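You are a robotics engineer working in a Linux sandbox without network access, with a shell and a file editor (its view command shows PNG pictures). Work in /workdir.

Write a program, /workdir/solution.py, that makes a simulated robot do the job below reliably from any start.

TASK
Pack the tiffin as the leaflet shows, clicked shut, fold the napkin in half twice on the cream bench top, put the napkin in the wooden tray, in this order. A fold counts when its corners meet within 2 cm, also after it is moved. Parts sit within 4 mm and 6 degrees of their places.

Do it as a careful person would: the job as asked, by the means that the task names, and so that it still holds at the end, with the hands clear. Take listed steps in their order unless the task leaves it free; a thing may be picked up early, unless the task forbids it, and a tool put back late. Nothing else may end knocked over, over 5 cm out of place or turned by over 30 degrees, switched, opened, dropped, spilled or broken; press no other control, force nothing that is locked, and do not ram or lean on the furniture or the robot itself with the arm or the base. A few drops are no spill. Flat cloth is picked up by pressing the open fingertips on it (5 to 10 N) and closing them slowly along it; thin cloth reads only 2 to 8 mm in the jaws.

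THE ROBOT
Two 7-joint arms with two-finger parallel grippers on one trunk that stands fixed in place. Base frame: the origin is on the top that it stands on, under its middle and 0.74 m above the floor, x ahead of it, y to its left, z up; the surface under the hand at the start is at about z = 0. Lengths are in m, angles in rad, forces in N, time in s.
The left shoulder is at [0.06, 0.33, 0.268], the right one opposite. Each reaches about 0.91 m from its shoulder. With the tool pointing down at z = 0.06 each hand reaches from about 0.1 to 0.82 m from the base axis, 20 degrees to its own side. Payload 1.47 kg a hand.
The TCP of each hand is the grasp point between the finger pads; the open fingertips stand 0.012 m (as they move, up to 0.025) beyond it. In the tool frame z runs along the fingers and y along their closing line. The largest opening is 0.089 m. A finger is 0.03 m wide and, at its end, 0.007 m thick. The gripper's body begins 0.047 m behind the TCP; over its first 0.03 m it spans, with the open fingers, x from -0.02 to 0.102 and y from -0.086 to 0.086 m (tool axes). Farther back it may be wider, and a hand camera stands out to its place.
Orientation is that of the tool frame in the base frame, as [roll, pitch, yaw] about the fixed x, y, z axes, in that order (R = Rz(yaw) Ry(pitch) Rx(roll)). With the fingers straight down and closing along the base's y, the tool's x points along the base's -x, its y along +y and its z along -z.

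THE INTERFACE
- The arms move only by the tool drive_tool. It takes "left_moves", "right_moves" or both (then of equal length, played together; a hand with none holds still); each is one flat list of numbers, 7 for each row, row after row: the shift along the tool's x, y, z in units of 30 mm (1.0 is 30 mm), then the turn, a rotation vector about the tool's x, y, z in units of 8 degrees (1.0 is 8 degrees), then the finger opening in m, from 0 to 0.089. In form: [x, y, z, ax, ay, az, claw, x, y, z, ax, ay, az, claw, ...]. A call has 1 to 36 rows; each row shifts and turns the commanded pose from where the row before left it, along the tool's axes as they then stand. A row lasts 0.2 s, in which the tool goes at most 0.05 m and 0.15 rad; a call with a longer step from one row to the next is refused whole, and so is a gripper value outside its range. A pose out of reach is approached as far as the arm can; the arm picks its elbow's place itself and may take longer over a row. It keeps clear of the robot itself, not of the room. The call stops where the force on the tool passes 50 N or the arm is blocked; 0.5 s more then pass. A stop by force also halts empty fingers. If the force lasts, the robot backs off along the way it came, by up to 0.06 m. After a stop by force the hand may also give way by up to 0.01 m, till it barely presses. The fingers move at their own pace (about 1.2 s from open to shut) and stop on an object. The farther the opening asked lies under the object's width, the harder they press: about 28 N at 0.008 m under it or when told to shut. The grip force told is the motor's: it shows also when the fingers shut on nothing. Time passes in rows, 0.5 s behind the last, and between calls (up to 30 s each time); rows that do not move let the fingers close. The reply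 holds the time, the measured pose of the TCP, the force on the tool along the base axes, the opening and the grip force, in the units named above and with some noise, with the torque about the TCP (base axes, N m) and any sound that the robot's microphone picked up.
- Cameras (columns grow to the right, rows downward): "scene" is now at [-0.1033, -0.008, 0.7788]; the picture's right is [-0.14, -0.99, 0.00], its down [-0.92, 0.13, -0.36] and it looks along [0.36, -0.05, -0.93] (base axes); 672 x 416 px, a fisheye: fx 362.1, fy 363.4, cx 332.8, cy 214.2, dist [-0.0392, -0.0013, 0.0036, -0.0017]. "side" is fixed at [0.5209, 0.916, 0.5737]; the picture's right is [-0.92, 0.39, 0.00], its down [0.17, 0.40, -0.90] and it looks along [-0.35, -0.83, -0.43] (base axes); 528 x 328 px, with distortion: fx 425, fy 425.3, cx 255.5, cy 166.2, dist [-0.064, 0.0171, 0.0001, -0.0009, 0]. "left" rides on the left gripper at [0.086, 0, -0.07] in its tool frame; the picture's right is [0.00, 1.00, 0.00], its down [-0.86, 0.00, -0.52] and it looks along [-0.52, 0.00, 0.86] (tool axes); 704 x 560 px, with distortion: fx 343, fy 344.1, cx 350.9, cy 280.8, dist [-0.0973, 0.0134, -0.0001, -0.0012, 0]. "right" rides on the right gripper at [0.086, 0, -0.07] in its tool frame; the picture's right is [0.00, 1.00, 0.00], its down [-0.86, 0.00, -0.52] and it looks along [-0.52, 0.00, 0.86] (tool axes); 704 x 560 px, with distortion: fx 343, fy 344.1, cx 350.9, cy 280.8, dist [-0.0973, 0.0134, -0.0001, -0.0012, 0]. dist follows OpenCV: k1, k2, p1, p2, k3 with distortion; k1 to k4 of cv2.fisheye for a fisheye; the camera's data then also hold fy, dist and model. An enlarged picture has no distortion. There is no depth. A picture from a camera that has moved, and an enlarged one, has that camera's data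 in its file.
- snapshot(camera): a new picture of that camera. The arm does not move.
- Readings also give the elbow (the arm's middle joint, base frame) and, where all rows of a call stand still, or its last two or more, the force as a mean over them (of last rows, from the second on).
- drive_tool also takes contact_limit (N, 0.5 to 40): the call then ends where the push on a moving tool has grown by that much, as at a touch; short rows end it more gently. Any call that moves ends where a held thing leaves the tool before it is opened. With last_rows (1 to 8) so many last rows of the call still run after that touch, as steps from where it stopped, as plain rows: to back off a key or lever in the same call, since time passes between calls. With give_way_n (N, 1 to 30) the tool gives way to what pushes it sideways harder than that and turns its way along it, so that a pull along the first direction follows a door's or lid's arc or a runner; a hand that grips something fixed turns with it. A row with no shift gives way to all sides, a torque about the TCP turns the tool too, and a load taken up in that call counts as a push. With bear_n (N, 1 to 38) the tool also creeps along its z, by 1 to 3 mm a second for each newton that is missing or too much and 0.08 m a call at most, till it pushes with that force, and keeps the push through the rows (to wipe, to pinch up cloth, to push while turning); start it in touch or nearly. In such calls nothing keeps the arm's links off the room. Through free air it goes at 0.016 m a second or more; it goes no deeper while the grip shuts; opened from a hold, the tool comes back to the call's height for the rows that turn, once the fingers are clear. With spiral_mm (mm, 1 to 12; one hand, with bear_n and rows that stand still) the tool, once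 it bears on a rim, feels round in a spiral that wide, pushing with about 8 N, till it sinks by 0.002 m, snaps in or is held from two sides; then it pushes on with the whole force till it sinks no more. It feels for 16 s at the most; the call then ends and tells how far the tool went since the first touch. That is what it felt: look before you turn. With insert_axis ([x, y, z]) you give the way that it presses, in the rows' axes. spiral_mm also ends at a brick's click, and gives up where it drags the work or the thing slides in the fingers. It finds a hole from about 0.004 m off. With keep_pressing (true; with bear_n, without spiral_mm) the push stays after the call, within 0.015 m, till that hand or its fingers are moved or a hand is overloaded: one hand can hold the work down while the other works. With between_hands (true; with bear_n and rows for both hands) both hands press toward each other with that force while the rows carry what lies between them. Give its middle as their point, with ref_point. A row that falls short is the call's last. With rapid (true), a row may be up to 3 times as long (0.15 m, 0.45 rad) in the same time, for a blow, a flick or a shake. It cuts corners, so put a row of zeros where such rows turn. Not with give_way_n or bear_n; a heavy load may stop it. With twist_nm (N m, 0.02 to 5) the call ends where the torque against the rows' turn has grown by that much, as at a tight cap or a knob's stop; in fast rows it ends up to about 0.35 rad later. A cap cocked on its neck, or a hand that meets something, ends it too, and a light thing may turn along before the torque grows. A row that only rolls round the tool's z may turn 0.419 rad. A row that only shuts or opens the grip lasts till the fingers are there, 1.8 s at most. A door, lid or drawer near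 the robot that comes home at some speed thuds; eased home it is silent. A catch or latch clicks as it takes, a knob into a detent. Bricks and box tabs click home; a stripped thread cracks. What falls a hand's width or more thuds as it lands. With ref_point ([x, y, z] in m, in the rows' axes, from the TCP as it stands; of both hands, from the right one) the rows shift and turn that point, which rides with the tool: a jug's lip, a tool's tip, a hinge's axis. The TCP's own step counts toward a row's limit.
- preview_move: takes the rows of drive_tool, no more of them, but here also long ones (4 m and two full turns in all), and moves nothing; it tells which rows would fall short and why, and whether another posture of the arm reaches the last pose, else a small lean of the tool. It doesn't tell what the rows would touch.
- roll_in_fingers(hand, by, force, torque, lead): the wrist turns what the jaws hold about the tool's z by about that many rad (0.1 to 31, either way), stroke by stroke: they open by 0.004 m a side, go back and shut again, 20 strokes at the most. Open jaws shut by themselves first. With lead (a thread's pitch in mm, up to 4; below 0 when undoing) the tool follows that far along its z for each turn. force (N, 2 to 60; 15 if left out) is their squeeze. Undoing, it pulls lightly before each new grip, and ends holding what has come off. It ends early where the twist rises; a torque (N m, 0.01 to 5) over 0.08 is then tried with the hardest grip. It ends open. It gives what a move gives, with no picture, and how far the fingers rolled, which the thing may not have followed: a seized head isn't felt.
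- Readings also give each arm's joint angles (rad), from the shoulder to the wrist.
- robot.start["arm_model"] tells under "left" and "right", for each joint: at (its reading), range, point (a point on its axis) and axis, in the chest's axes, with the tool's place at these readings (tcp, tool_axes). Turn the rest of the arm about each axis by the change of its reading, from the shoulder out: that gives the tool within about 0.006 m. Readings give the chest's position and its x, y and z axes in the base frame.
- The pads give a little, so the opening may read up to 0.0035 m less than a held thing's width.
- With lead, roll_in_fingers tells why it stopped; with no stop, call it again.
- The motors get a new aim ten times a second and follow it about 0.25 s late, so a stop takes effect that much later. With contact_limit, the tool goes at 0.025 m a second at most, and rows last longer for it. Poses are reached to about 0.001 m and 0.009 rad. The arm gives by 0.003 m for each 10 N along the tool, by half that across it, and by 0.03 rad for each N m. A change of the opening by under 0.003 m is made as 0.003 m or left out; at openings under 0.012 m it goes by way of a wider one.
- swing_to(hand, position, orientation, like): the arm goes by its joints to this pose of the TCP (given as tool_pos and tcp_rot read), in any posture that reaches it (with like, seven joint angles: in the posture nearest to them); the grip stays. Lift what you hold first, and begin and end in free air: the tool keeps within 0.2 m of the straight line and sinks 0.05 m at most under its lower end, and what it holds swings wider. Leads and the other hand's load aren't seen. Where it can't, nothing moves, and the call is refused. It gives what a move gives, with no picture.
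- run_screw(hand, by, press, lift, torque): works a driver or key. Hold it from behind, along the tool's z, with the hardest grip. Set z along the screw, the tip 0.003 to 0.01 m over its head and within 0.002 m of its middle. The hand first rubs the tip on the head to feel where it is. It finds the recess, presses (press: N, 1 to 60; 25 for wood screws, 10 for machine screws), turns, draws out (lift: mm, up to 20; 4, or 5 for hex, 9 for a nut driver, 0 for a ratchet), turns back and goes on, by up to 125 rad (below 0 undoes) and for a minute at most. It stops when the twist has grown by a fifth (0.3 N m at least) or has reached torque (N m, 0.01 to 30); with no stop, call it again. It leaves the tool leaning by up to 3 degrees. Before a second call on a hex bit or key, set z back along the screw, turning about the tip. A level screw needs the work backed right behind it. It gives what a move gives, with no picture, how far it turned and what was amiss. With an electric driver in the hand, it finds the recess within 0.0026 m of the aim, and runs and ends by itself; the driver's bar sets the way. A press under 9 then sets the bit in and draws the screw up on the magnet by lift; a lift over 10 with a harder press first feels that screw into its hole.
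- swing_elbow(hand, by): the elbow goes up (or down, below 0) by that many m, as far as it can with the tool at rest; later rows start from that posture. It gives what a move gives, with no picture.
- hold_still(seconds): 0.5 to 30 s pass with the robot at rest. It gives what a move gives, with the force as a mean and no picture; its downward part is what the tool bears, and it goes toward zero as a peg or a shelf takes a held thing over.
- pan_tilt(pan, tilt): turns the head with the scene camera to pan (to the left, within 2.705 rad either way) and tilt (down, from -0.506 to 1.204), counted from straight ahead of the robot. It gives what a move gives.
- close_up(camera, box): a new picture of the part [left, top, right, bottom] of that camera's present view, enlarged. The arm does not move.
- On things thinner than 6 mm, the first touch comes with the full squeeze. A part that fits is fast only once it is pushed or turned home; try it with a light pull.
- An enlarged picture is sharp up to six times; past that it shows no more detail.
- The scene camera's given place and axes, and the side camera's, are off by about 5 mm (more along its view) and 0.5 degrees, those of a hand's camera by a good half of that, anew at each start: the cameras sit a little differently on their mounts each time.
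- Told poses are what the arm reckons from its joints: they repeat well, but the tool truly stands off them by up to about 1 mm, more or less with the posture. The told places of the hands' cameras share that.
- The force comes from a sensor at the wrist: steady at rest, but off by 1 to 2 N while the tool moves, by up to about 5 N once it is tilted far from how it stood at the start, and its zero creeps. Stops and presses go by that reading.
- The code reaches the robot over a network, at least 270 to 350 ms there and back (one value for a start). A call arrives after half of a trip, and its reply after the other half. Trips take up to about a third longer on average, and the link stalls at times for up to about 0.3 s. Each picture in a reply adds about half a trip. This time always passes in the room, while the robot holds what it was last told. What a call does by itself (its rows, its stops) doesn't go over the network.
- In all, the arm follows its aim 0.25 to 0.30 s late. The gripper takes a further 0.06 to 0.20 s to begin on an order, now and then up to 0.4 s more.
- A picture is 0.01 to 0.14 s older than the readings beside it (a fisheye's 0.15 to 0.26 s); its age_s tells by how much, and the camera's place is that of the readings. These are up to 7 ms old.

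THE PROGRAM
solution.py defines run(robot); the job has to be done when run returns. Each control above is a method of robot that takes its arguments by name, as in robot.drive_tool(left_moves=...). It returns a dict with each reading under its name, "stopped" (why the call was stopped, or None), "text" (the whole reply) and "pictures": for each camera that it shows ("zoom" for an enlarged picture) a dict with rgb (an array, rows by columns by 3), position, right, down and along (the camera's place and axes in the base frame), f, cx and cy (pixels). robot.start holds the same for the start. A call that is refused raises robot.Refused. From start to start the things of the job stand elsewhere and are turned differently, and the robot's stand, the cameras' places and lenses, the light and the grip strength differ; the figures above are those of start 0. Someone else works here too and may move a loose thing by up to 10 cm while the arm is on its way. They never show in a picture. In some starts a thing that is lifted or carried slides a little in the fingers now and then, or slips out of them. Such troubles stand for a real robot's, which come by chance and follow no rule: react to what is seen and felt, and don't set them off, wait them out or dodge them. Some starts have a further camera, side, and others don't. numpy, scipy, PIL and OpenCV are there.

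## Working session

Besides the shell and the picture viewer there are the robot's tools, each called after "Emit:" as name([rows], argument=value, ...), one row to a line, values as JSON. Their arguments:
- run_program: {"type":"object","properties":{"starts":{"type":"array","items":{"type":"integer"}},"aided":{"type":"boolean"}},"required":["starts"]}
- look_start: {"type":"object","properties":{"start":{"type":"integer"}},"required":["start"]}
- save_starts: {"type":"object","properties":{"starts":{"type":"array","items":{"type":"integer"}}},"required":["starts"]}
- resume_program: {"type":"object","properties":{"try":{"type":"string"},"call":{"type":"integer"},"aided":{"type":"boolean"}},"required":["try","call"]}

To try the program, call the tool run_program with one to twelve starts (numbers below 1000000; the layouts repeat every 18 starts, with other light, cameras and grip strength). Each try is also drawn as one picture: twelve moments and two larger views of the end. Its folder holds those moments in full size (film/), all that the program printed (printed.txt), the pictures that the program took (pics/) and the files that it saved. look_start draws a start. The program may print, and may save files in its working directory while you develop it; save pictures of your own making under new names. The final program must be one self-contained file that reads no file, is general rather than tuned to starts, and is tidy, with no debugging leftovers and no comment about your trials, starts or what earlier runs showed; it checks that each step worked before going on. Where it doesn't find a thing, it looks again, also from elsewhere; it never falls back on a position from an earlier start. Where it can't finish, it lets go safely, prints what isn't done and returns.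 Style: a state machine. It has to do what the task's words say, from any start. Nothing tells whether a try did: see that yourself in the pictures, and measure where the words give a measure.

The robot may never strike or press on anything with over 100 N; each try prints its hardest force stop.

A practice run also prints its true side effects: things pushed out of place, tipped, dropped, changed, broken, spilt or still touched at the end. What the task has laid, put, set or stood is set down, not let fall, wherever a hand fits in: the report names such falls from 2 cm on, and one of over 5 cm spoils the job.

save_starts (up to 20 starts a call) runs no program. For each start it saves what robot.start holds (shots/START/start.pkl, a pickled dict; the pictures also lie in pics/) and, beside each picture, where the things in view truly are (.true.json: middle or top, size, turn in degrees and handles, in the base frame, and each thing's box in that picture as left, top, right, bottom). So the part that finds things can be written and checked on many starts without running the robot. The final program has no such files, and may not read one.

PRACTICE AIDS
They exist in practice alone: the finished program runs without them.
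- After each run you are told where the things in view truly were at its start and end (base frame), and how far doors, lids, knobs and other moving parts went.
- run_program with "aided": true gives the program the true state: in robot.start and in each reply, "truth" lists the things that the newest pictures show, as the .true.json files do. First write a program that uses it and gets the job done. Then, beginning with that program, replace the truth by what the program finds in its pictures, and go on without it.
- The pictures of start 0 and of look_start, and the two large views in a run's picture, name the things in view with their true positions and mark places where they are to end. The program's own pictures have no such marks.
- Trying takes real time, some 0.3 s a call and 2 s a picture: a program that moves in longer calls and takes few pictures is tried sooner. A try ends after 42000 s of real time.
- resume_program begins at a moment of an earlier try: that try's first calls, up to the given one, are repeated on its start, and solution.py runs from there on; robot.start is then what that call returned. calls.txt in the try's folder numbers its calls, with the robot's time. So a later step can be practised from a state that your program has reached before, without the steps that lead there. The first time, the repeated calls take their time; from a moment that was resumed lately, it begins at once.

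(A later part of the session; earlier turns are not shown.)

```bash
cd /workdir && wc -l src/*.py dev/*.py && cat dev/build.sh
```

```text
   132 src/10_base.py
   280 src/20_see.py
   379 src/30_move.py
    51 src/35_eyes.py
    96 src/45_gingham.py
   231 src/60_napkin.py
    32 dev/base0.py
   133 dev/base1.py
     6 dev/e_carry.py
    29 dev/e_fold.py
    29 dev/e_survey.py
    64 dev/fit0.py
    16 dev/kin.py
  1169 dev/lib.py
    31 dev/m1.py
    19 dev/m2.py
    19 dev/m3.py
    56 dev/m4.py
    16 dev/mont.py
    27 dev/room.py
    17 dev/sv.py
    19 dev/t1.py
    29 dev/t2.py
    11 dev/t3.py
    14 dev/t4.py
    19 dev/t5.py
    14 dev/t6.py
    13 dev/t7.py
    15 dev/t8.py
    24 dev/tools.py
    40 dev/x_common.py
  3030 total
#!/bin/bash
cd /workdir; cat src/*.py > dev/lib.py; cat dev/lib.py "$@" > solution.py; python3 -m py_compile solution.py
```

```bash
cd /workdir && cat src/10_base.py src/30_move.py
```

```text
"""Packs the tiffin, folds the napkin twice and puts it in the tray.

Every thing is found in the robot's own pictures by fitting a model of its
outline. Arm moves are planned against a model of the robot and of what was
seen. The job is a state machine; each state checks its result before the
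next one starts. Lengths are in m, angles in rad, poses are 4 x 4 matrices.
"""
from dataclasses import dataclass
from itertools import product

import cv2
import numpy as np
from scipy.spatial.transform import Rotation

DEG = np.pi / 180
X, Y, Z = np.eye(3)


class Setback(Exception):
    """A step did not work out and may be tried again."""


class Slipped(Setback):
    """The held thing is no longer in the fingers."""


# ---------------------------------------------------------------- geometry
# These functions take single values or whole arrays of them.

def norm(vectors):
    return np.sqrt(np.einsum('...i,...i', vectors, vectors))


def unit(vectors):
    return vectors / (norm(vectors)[..., None] + 1e-12)


def vector(x, y, z=0.0):
    return np.stack(np.broadcast_arrays(x, y, z), -1).astype(float)


def towards(yaw):
    return vector(np.cos(yaw), np.sin(yaw))


def heading(direction):
    return np.arctan2(direction[..., 1], direction[..., 0])


def wrap(angle):
    return (angle + np.pi) % (2 * np.pi) - np.pi


def shift(offset):
    offset = np.asarray(offset, float)
    frame = np.tile(np.eye(4), offset.shape[:-1] + (1, 1))
    frame[..., :offset.shape[-1], 3] = offset
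    return frame


def turn(axis, angle):
    cross = np.zeros(np.shape(axis)[:-1] + (4, 4))
    cross[..., [2, 0, 1], [1, 2, 0]], cross[..., [1, 2, 0], [2, 0, 1]] = axis, -axis
    angle = np.asarray(angle)[..., None, None]
    return np.eye(4) + np.sin(angle) * cross + (1 - np.cos(angle)) * (cross @ cross)


def spin(rotation_vector):
    return turn(unit(rotation_vector), norm(rotation_vector))


def spin_of(frame):
    return Rotation.from_matrix(frame[..., :3, :3].reshape(-1, 3, 3)).as_rotvec().reshape(frame.shape[:-2] + (3,))


def pose(position, axes):
    frame = shift(position)
    frame[:3, :3] = axes
    return frame


def upright(position, yaw):
    return shift(position) @ turn(Z, yaw)


def place_of(frame):
    return frame[..., :3, 3].copy()


def yaw_of(frame):
    return heading(frame[..., :3, 0])


def turn_of(frame):
    return shift(-place_of(frame)) @ frame


def inverse(frame):
    return turn_of(frame).swapaxes(-1, -2) @ shift(-place_of(frame))


def apply(frame, points):
    points = np.asarray(points, float) @ frame[..., :3, :3].swapaxes(-1, -2)
    return points + (place_of(frame)[..., None, :] if points.ndim == frame.ndim else place_of(frame))


def raised(frame, height):
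    return shift(vector(0, 0, height)) @ frame


def apart(first, second):
    return norm(place_of(first) - place_of(second))


def blend(first, last, share):
    step = inverse(first) @ last
    return first @ shift(share * place_of(step)) @ spin(share * spin_of(step))


def pointing(yaw, pitch=0.0):
    """Fingers down, camera on the yaw side; with pitch the fingers lean to that side."""
    return turn(Z, yaw) @ turn(X, np.pi) @ turn(Y, pitch)


def finger_length(width):
    """How far the fingertips stand beyond the TCP at this opening."""
    return 0.0255 - 2.6 * (width - 0.018) ** 2


def by_tips(frame, width):
    """The tool pose that has the middle of its fingertips in this frame."""
    return frame @ shift(vector(0, 0, -finger_length(width)))

# ------------------------------------------------------------------ moving

OPEN = 0.089
CAMERA = np.array([0.086, 0.0, -0.07])
CAMERA_PITCH = 31 * DEG
REST = {'left': shift((0.33, 0.48, 0.38)) @ pointing(30 * DEG, 15 * DEG),
        'right': shift((0.32, -0.31, 0.39)) @ pointing(0, 15 * DEG)}

# Bodies are filled with balls: rows of x, y, z and radius.
NOBODY = np.array([[0, 0, 9.0, 0]])
MAST = np.array([[0, 0, 0.03, 0.055], [0, 0, 0.08, 0.04], [0.055, 0, 0.085, 0.03]]
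                + [[-0.22 * (z - 0.08), 0, z, 0.025] for z in np.arange(0.12, 0.7, 0.04)])
PALM = np.array([[0, y, -0.071, 0.024] for y in (-0.03, 0, 0.03)]
                + [[0, y, -0.1, 0.03] for y in (-0.023, 0.023)]
                + [[0, y, -0.132, 0.036] for y in (-0.015, 0.015)]
                + [[0.088, 0, -0.073, 0.021], [0.058, 0, -0.1, 0.013], [-0.045, 0, -0.1, 0.018],
                   [-0.045, 0, -0.125, 0.018], [0, 0, -0.17, 0.043], [0, 0, -0.21, 0.046], [0, 0, -0.255, 0.05]])


def hand_balls(width):
    tip, half = finger_length(width), width / 2
    finger = [[x, half + 0.0035, tip - 0.0035, 0.0035] for x in (-0.006, 0.006)]
    finger += [[x, half + 0.005, tip - back, 0.005] for x in (-0.01, 0, 0.01) for back in (0.014, 0.024)]
    finger += [[x, half + 0.007, tip - 0.038, 0.008] for x in (-0.008, 0.008)]
    finger += [[0, half + 0.012, tip - 0.058, 0.015], [0, 0.8 * half + 0.03, tip - 0.07, 0.014],
               [0, 0.6 * half + 0.046, tip - 0.082, 0.014]]
    return np.vstack([finger, np.array(finger) * [1, -1, 1, 1], PALM])


def balls_at(centres, radii):
    return np.concatenate([centres, np.broadcast_to(radii, centres.shape[:-1])[..., None]], -1)


def moved_balls(frame, balls):
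    return balls_at(apply(frame, balls[:, :3]), balls[:, 3])


def joined(*bodies):
    return np.concatenate(bodies, -2)


def ball_gap(first, second):
    a, b = first[..., :3], second[..., :3]
    squares = norm(a)[..., None] ** 2 + norm(b)[..., None, :] ** 2 - 2 * a @ b.swapaxes(-1, -2)
    return (np.sqrt(abs(squares)) - first[..., 3:] - second[..., None, :, 3]).min((-1, -2))


def in_pieces(ways, step, angle):
    """Ways, which are lists of poses, cut alike into short, straight pieces."""
    ways = [np.broadcast_arrays(*way) for way in ways]
    fine = [[way[0]] for way in ways]
    for goals in list(zip(*ways))[1:]:
        starts = [way[-1] for way in fine]
        count = max(max(apart(a, b).max() / step, norm(spin_of(inverse(a) @ b)).max() / angle)
                    for a, b in zip(starts, goals))
        for way, start, goal in zip(fine, starts, goals):
            way += [blend(start, goal, share) for share in np.linspace(0, 1, int(count) + 2)[1:]]
    return fine


def choices(*values):
    """Every combination of the values, as one flat array for each of them."""
    return [some.ravel() for some in np.meshgrid(*values, indexing='ij')]


def best_of(gaps, merits, complaint):
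    """The number of the choice with the most merit among those that have clearance."""
    if not (gaps > 0).any():
        raise Setback(complaint)
    return np.where(gaps > 0, merits, -np.inf).argmax()


def outside(aside, above):
    """The distance from a body's side and top taken together, below 0 inside it."""
    return np.hypot(np.maximum(aside, 0), np.maximum(above, 0)) + np.minimum(np.maximum(aside, above), 0)


def local(frame, points):
    return np.moveaxis(apply(inverse(frame), points), -1, 0)


class Room:
    """What the arms must keep clear of: the bench, upright tubes, the tray, the leaflet and the walls."""

    def __init__(self):
        self.tubes = {'stands': [(0, 0, -1, 0.056, 0.012), (0.06, 0.33, -1, 0.065, 0.012),
                                 (0.06, -0.33, -1, 0.065, 0.012)]}
        self.leaflet = self.tray = self.board = None
        self.front, self.right = 0.64, -0.43

    def gaps(self, points, ignore=()):
        gaps = [self.front - points[..., 0], points[..., 1] - self.right]
        for x, y, inner, outer, top in (tube for name in self.tubes if name not in ignore for tube in self.tubes[name]):
            away = np.hypot(points[..., 0] - x, points[..., 1] - y)
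            gaps.append(outside(np.maximum(away - outer, inner - away), points[..., 2] - top))
        if self.tray is not None and 'tray' not in ignore:
            x, y, z = local(self.tray, points)
            beyond = outside(abs(x) - TRAY_HALF, abs(y) - TRAY_HALF)
            gaps.append(outside(np.maximum(beyond, -beyond - TRAY_WALL), z - TRAY_TOP))
        if self.leaflet is not None:
            x, y, z = local(self.leaflet, points)
            before = z * np.sin(LEAFLET_LEAN) - x * np.cos(LEAFLET_LEAN)
            gaps.append(np.max([before, abs(y) - LEAFLET_HALF, z - LEAFLET_TOP], axis=0))
        return np.min(gaps, axis=0)

    def gap(self, balls, ignore=()):
        over_bench = np.where(balls[..., 3] < 0.012, 1.0, balls[..., 2] - BOARD_TOP)
        return (np.minimum(self.gaps(balls[..., :3], ignore), over_bench) - balls[..., 3]).min(-1)

    def free_top(self, points, ignore=()):
        """How far points on the bench lie from everything that stands on it."""
        gaps = [self.gaps(points * [1, 1, 0], ignore)]
        for name, frame, half in (('tray', self.tray, (TRAY_HALF, TRAY_HALF)), ('board', self.board, BOARD_HALF)):
            if frame is not None and name not in ignore:
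                x, y, _ = local(frame, points)
                gaps.append(outside(abs(x) - half[0], abs(y) - half[1]))
        return np.min(gaps, axis=0)


class Arm:
    """One arm: its kinematics, its newest readings and the pose that it was last told."""

    def __init__(self, name, start):
        model, chest = start['arm_model'][name], np.array(start['chest position'])
        self.name = name
        self.at, self.limits = np.array(model['at']), np.array(model['range']) + [0.1, -0.1]
        self.pivots, self.axes = np.array(model['point']) + chest, unit(np.array(model['axis']))
        self.tool = pose(model['tcp'] + chest, Rotation.from_matrix(np.array(model['tool_axes']).T).as_matrix())
        self.shoulder, self.sense = self.pivots[0], np.sign(self.axes[0, 2])
        self.read(start)
        self.aim, self.opening = self.pose, min(self.width, OPEN)
        self.load = np.zeros((0, 4))

    def read(self, reply):
        value = {key[len(self.name) + 1:]: reply[key] for key in reply if key.startswith(self.name + '_')}
        self.pose = pose(value['tool_pos'], Rotation.from_euler('xyz', value['tcp_rot']).as_matrix())
        self.joints, self.force = np.array(value['joint angles']), np.array(value['force'])
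        self.width = value['grip_width']

    def chain(self, joints):
        """The tool pose, and a point and the direction of each joint's axis."""
        turns = turn(self.axes, joints - self.at)
        turns[..., :3, 3] = self.pivots - np.einsum('...ij,...j', turns[..., :3, :3], self.pivots)
        for i in range(1, 7):
            turns[..., i, :, :] = turns[..., i - 1, :, :] @ turns[..., i, :, :]
        pivots, axes = (np.einsum('...ij,...j', turns[..., :3, :3], some) for some in (self.pivots, self.axes))
        return turns[..., 6, :, :] @ self.tool, pivots + place_of(turns), axes

    def solve(self, goals, seeds):
        """Joint angles near the seeds for a row of goals, and which of them reach their goal."""
        joints, missed, busy = seeds.copy(), np.ones(len(seeds)), np.arange(len(seeds))
        for count in range(30):
            tool, pivots, axes = self.chain(joints[busy])
            error = np.c_[place_of(goals[busy]) - place_of(tool), 0.3 * spin_of(goals[busy] @ inverse(tool))]
            effects = np.concatenate([np.cross(axes, place_of(tool)[:, None] - pivots), 0.3 * axes], -1)
            pull = 0.5 * (seeds - joints)[busy] * np.eye(7)[2] * (count < 10)
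            wanted = error - np.einsum('nj,nji->ni', pull, effects)
            weights = np.linalg.solve(effects.swapaxes(1, 2) @ effects + 1e-4 * np.eye(6), wanted[..., None])
            step = pull + (effects @ weights)[..., 0]
            size, missed[busy] = abs(step).max(1), norm(error)
            joints[busy] = np.clip(joints[busy] + step / np.maximum(1, 2 * size[:, None]), *self.limits.T)
            busy = busy[size > 0.004]
            if not len(busy):
                break
        return joints, missed < 0.002

    def seeds(self, goals, swing):
        """Rough joint angles for a row of goals, with the elbow swung aside so far."""
        wrists = apply(goals, -0.2 * Z) - self.shoulder
        near = norm(wrists[:, :2]) < 0.27
        seeds = np.array([0, 0, 0, 2.0, 0, 1.1, 0]) + np.outer(near, [0, -0.5, 0, 0.6, 0, 0, 0])
        seeds[:, 2] = swing * (0.6 + 0.3 * near)
        seeds[:, 0] = self.sense * heading(wrists) - seeds[:, 2]
        seeds[:, 6] = np.clip(self.sense * yaw_of(inverse(self.chain(seeds)[0]) @ goals), -2.8, 2.8)
        return seeds

    def balls(self, joints, width):
        """Balls for the column, the upper arm, the forearm and the hand with its load."""
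        tool, pivots, axes = self.chain(joints)
        (shoulder, bend, elbow, wrist), axes = np.moveaxis(pivots, -2, 0)[1:5], np.moveaxis(axes, -2, 0)
        forward, inward = axes[4] * np.sign((axes[4] * (wrist - elbow)).sum(-1, keepdims=True)), self.sense * axes[1]
        column = [shoulder * [1, 1, 0] + z * Z for z in (0.03, 0.08, 0.13, 0.18, 0.23)]
        column += [shoulder + side * inward for side in (0, 0.05, 0.095)]
        upper = [shoulder + share * (bend - shoulder) + side * inward
                 for share, side in ((0.2, 0.095), (0.4, 0.07), (0.5, 0), (0.7, 0), (0.9, 0))]
        upper += [elbow + side * axes[3] for side in (-0.035, 0.035)]
        fore = [wrist - back * forward for back in (0.14, 0.2, 0.26)]
        fore += [wrist - back * forward + side * axes[5] for back in (0, 0.07) for side in (-0.035, 0.035)]
        return (balls_at(np.stack(column, -2), 0.051), balls_at(np.stack(upper, -2), [0.052] * 5 + [0.06] * 2),
                balls_at(np.stack(fore, -2), 0.05), moved_balls(tool, np.vstack([hand_balls(width), self.load])))

    def body(self, joints=None, width=None):
        return joined(*(self.balls(self.joints, self.width) if joints is None else self.balls(joints, width)))


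class Mover:
    """Plans and makes the moves of both arms."""

    def __init__(self, robot):
        self.robot = robot
        self.arms = self.left, self.right = Arm('left', robot.start), Arm('right', robot.start)
        self.room = Room()
        self.heard = ''

    def call(self, control, **arguments):
        try:
            reply = getattr(self.robot, control)(**arguments)
        except self.robot.Refused as refusal:
            raise Setback(f'{control} was refused: {refusal}') from None
        for arm in self.arms:
            if arm.name + '_tool_pos' in reply:
                arm.read(reply)
        self.heard += ' '.join(line for line in reply['text'].splitlines() if line.startswith('heard'))
        return reply

    def other(self, arm):
        return self.right if arm is self.left else self.left

    def gap(self, arm, joints, width, ignore, partner):
        """The least clearance of the arm in these postures; its hand may come closer than its links."""
        column, upper, fore, hand = arm.balls(joints, width)
        links = joined(upper, fore)
        return np.min([self.room.gap(hand, ignore), self.room.gap(links) - 0.01,
                       ball_gap(hand, joined(column, upper)) - 0.012, ball_gap(hand, MAST) - 0.012,
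                       ball_gap(links, MAST) - 0.015, ball_gap(fore, column) + 0.01,
                       ball_gap(joined(links, hand), partner) - 0.03], axis=0)

    def trace(self, arm, way, width, ignore=(), partner=None, enough=0.015):
        """Follows a way whose poses are rows of choices. Gives each choice's clearance and joint angles."""
        way = np.array([goals if goals.ndim == 3 else goals[None] for goals in way])
        partner = self.other(arm).body() if partner is None else partner
        partner = np.broadcast_to(partner, way.shape[:2] + partner.shape[-2:])
        best, traces = np.full(way.shape[1], -1.0), np.zeros(way.shape[:2] + (7,))
        for swing in (0, 1, -1):
            gaps, joints = np.where(best < enough, 1.0, -1.0), np.zeros_like(traces)
            for i, goals in enumerate(way):
                live = gaps > np.maximum(best, 0)
                if not live.any():
                    break
                seeds = joints[i - 1, live] if i else arm.seeds(goals[live], swing)
                joints[i, live], reached = arm.solve(goals[live], seeds)
                found = np.where(reached, self.gap(arm, joints[i, live], width, ignore, partner[i, live]), -1)
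                gaps[live] = np.minimum(gaps[live], found)
            better = gaps > np.where(best > 0, best + 0.003, 0)
            best[better], traces[:, better] = gaps[better], joints[:, better]
        return best, traces

    def plan(self, arm, way, width, ignore=(), partner=None):
        """For each choice of way: its clearance, below 0 where there is none, and the posture to begin in."""
        gaps, traces = self.trace(arm, in_pieces([way], 0.08, 0.5)[0], width, ignore, partner)
        return gaps, traces[0]

    def plan_both(self, ways, width):
        """The same for both arms moving side by side."""
        left_way, right_way = map(np.array, in_pieces(ways, 0.1, 0.6))
        gaps, left = self.trace(self.left, left_way, width, partner=NOBODY)
        live, right = gaps > 0, np.zeros_like(left)
        both, right[:, live] = self.trace(self.right, right_way[:, live], width,
                                          partner=self.left.body(left[:, live], width))
        gaps[live] = np.minimum(gaps[live], both)
        return gaps, np.stack([left[0], right[0]], 1)

    def choose(self, way, width, merits, complaint, ignore=()):
        """The arm, the best choice of way for it and the posture to begin in. The other arm goes to rest."""
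        plans = [self.plan(arm, way, width, ignore, self.resting_body(self.other(arm))) for arm in self.arms]
        gaps, postures = map(np.array, zip(*plans))
        busy = np.array([[0.005 * (apart(arm.pose, REST[arm.name]) > 0.01)] for arm in self.arms])
        which, best = divmod(best_of(gaps, merits + np.minimum(gaps, 0.015) + busy, complaint), gaps.shape[1])
        self.rest(self.arms[1 - which])
        return self.arms[which], best, postures[which, best]

    def rows(self, rows, **options):
        """Plays rows of (pose, opening) for one arm or both. Tells whether a touch ended them."""
        moves = {}
        for arm, some in rows.items():
            goals = np.array([arm.aim] + [goal for goal, _ in some])
            steps = inverse(goals[:-1]) @ goals[1:]
            moves[arm.name + '_moves'] = np.c_[place_of(steps) / 0.03, spin_of(steps) / (8 * DEG),
                                               [opening for _, opening in some]]
        stopped = None
        for first in range(0, len(next(iter(moves.values()))), 36):
            part = {key: some[first:first + 36].ravel().tolist() for key, some in moves.items()}
            stopped = self.call('drive_tool', **part, **options)['stopped']
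            for arm, some in rows.items():
                arm.aim, arm.opening = some[:first + 36][-1]
            if stopped:
                break
        missed = any(apart(arm.pose, arm.aim) > 0.01 for arm in rows)
        if stopped or missed or 'bear_n' in options:
            for arm in rows:
                arm.aim = shift(-0.0003 * arm.force) @ arm.pose
        return self.judge(stopped, missed and 'bear_n' not in options, touch='contact_limit' in options)

    @staticmethod
    def judge(stopped, missed, touch=False):
        if stopped and 'left the tool' in stopped:
            raise Slipped('it slipped out of the fingers')
        if stopped and touch and 'force on the tool changed' in stopped:
            return True
        if stopped or missed:
            raise Setback(f'a move fell short ({stopped or "out of reach"})')
        return False

    def drive(self, ways, step=0.035, **options):
        """Moves one arm or both in straight lines through their goals, side by side."""
        fine = in_pieces([[arm.aim, *way] for arm, way in ways.items()], step, 0.12)
        return self.rows({arm: [(goal, arm.opening) for goal in way[1:]] for arm, way in zip(ways, fine)}, **options)

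    def go(self, arm, *goals, **options):
        return self.drive({arm: goals}, **options)

    def lift(self, arm, height, **options):
        return self.go(arm, raised(arm.aim, height), **options)

    def feel(self, arm, goal, force=4, step=0.002):
        """Creeps to the goal. Tells whether the hand touched something on the way."""
        return self.go(arm, goal, step=step, contact_limit=force)

    def grip(self, arm, opening):
        if opening != arm.opening:
            self.rows({arm: [(arm.aim, opening)] * 2})

    def swing(self, arm, goal, joints):
        angles = Rotation.from_matrix(goal[:3, :3]).as_euler('xyz')
        reply = self.call('swing_to', hand=arm.name, position=goal[:3, 3].tolist(),
                          orientation=angles.tolist(), like=joints.tolist())
        missed = apart(arm.pose, goal) > 0.01
        arm.aim = arm.pose if missed or reply['stopped'] else goal
        self.judge(reply['stopped'], missed)

    def swing_stops(self, arm, first, last, ignore):
        """The postures at which to split a swing so that it keeps near its line; None if it isn't clear."""
        count = int(abs(last - first).max() / 0.07) + 3
        way = np.linspace(first, last, count)
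        margins = np.minimum(0.003 * np.minimum(np.arange(count), np.arange(count)[::-1]), 0.015)
        if (self.gap(arm, way, arm.opening, ignore, self.other(arm).body()) < margins)[1:-1].any():
            return None
        tools = place_of(arm.chain(way)[0])
        bulge = norm(np.cross(tools - tools[0], unit(tools[-1] - tools[0]))).max()
        sag = min(tools[0, 2], tools[-1, 2]) - tools[:, 2].min()
        return np.linspace(first, last, int(max(bulge / 0.12, sag / 0.03)) + 2)[1:-1]

    def travel(self, arm, goal, joints=None, ignore=()):
        """Swings to the goal through free air, over a higher way where the direct one isn't clear."""
        if joints is None:
            (gap,), (joints,) = self.plan(arm, [goal], arm.opening, ignore)
            if gap <= 0:
                raise Setback('a pose is out of reach')
        heights = np.array([0, 0.05, 0.1, 0.16, 0.24])
        firsts, can_rise = arm.solve(raised(arm.pose, heights), np.tile(arm.joints, (5, 1)))
        lasts, can_drop = arm.solve(raised(goal, heights), np.tile(joints, (5, 1)))
        can_rise[0] = True
        for rise, drop in sorted(product(*map(np.flatnonzero, (can_rise, can_drop))), key=sum):
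            stops = self.swing_stops(arm, firsts[rise], lasts[drop], ignore)
            if stops is not None:
                if rise:
                    self.lift(arm, heights[rise])
                for stop in stops:
                    self.swing(arm, arm.chain(stop)[0], stop)
                self.swing(arm, raised(goal, heights[drop]), lasts[drop])
                if drop:
                    self.go(arm, goal)
                return
        raise Setback('there is no clear way for the arm')

    def rest(self, arm):
        if apart(arm.pose, REST[arm.name]) > 0.01:
            self.travel(arm, REST[arm.name])

    def resting_body(self, arm):
        goals = REST[arm.name][None]
        return arm.body(arm.solve(goals, arm.seeds(goals, 0))[0][0], OPEN)


def viewing(point, yaw, distance, lean):
    """The tool pose whose camera stands on the yaw side of the point and looks at it, leaning so far."""
    eye = upright(point, yaw) @ shift(vector(distance * np.sin(lean), 0, distance * np.cos(lean)))
    return eye @ pointing(0, CAMERA_PITCH - lean - 8 * DEG) @ shift(-CAMERA)
```

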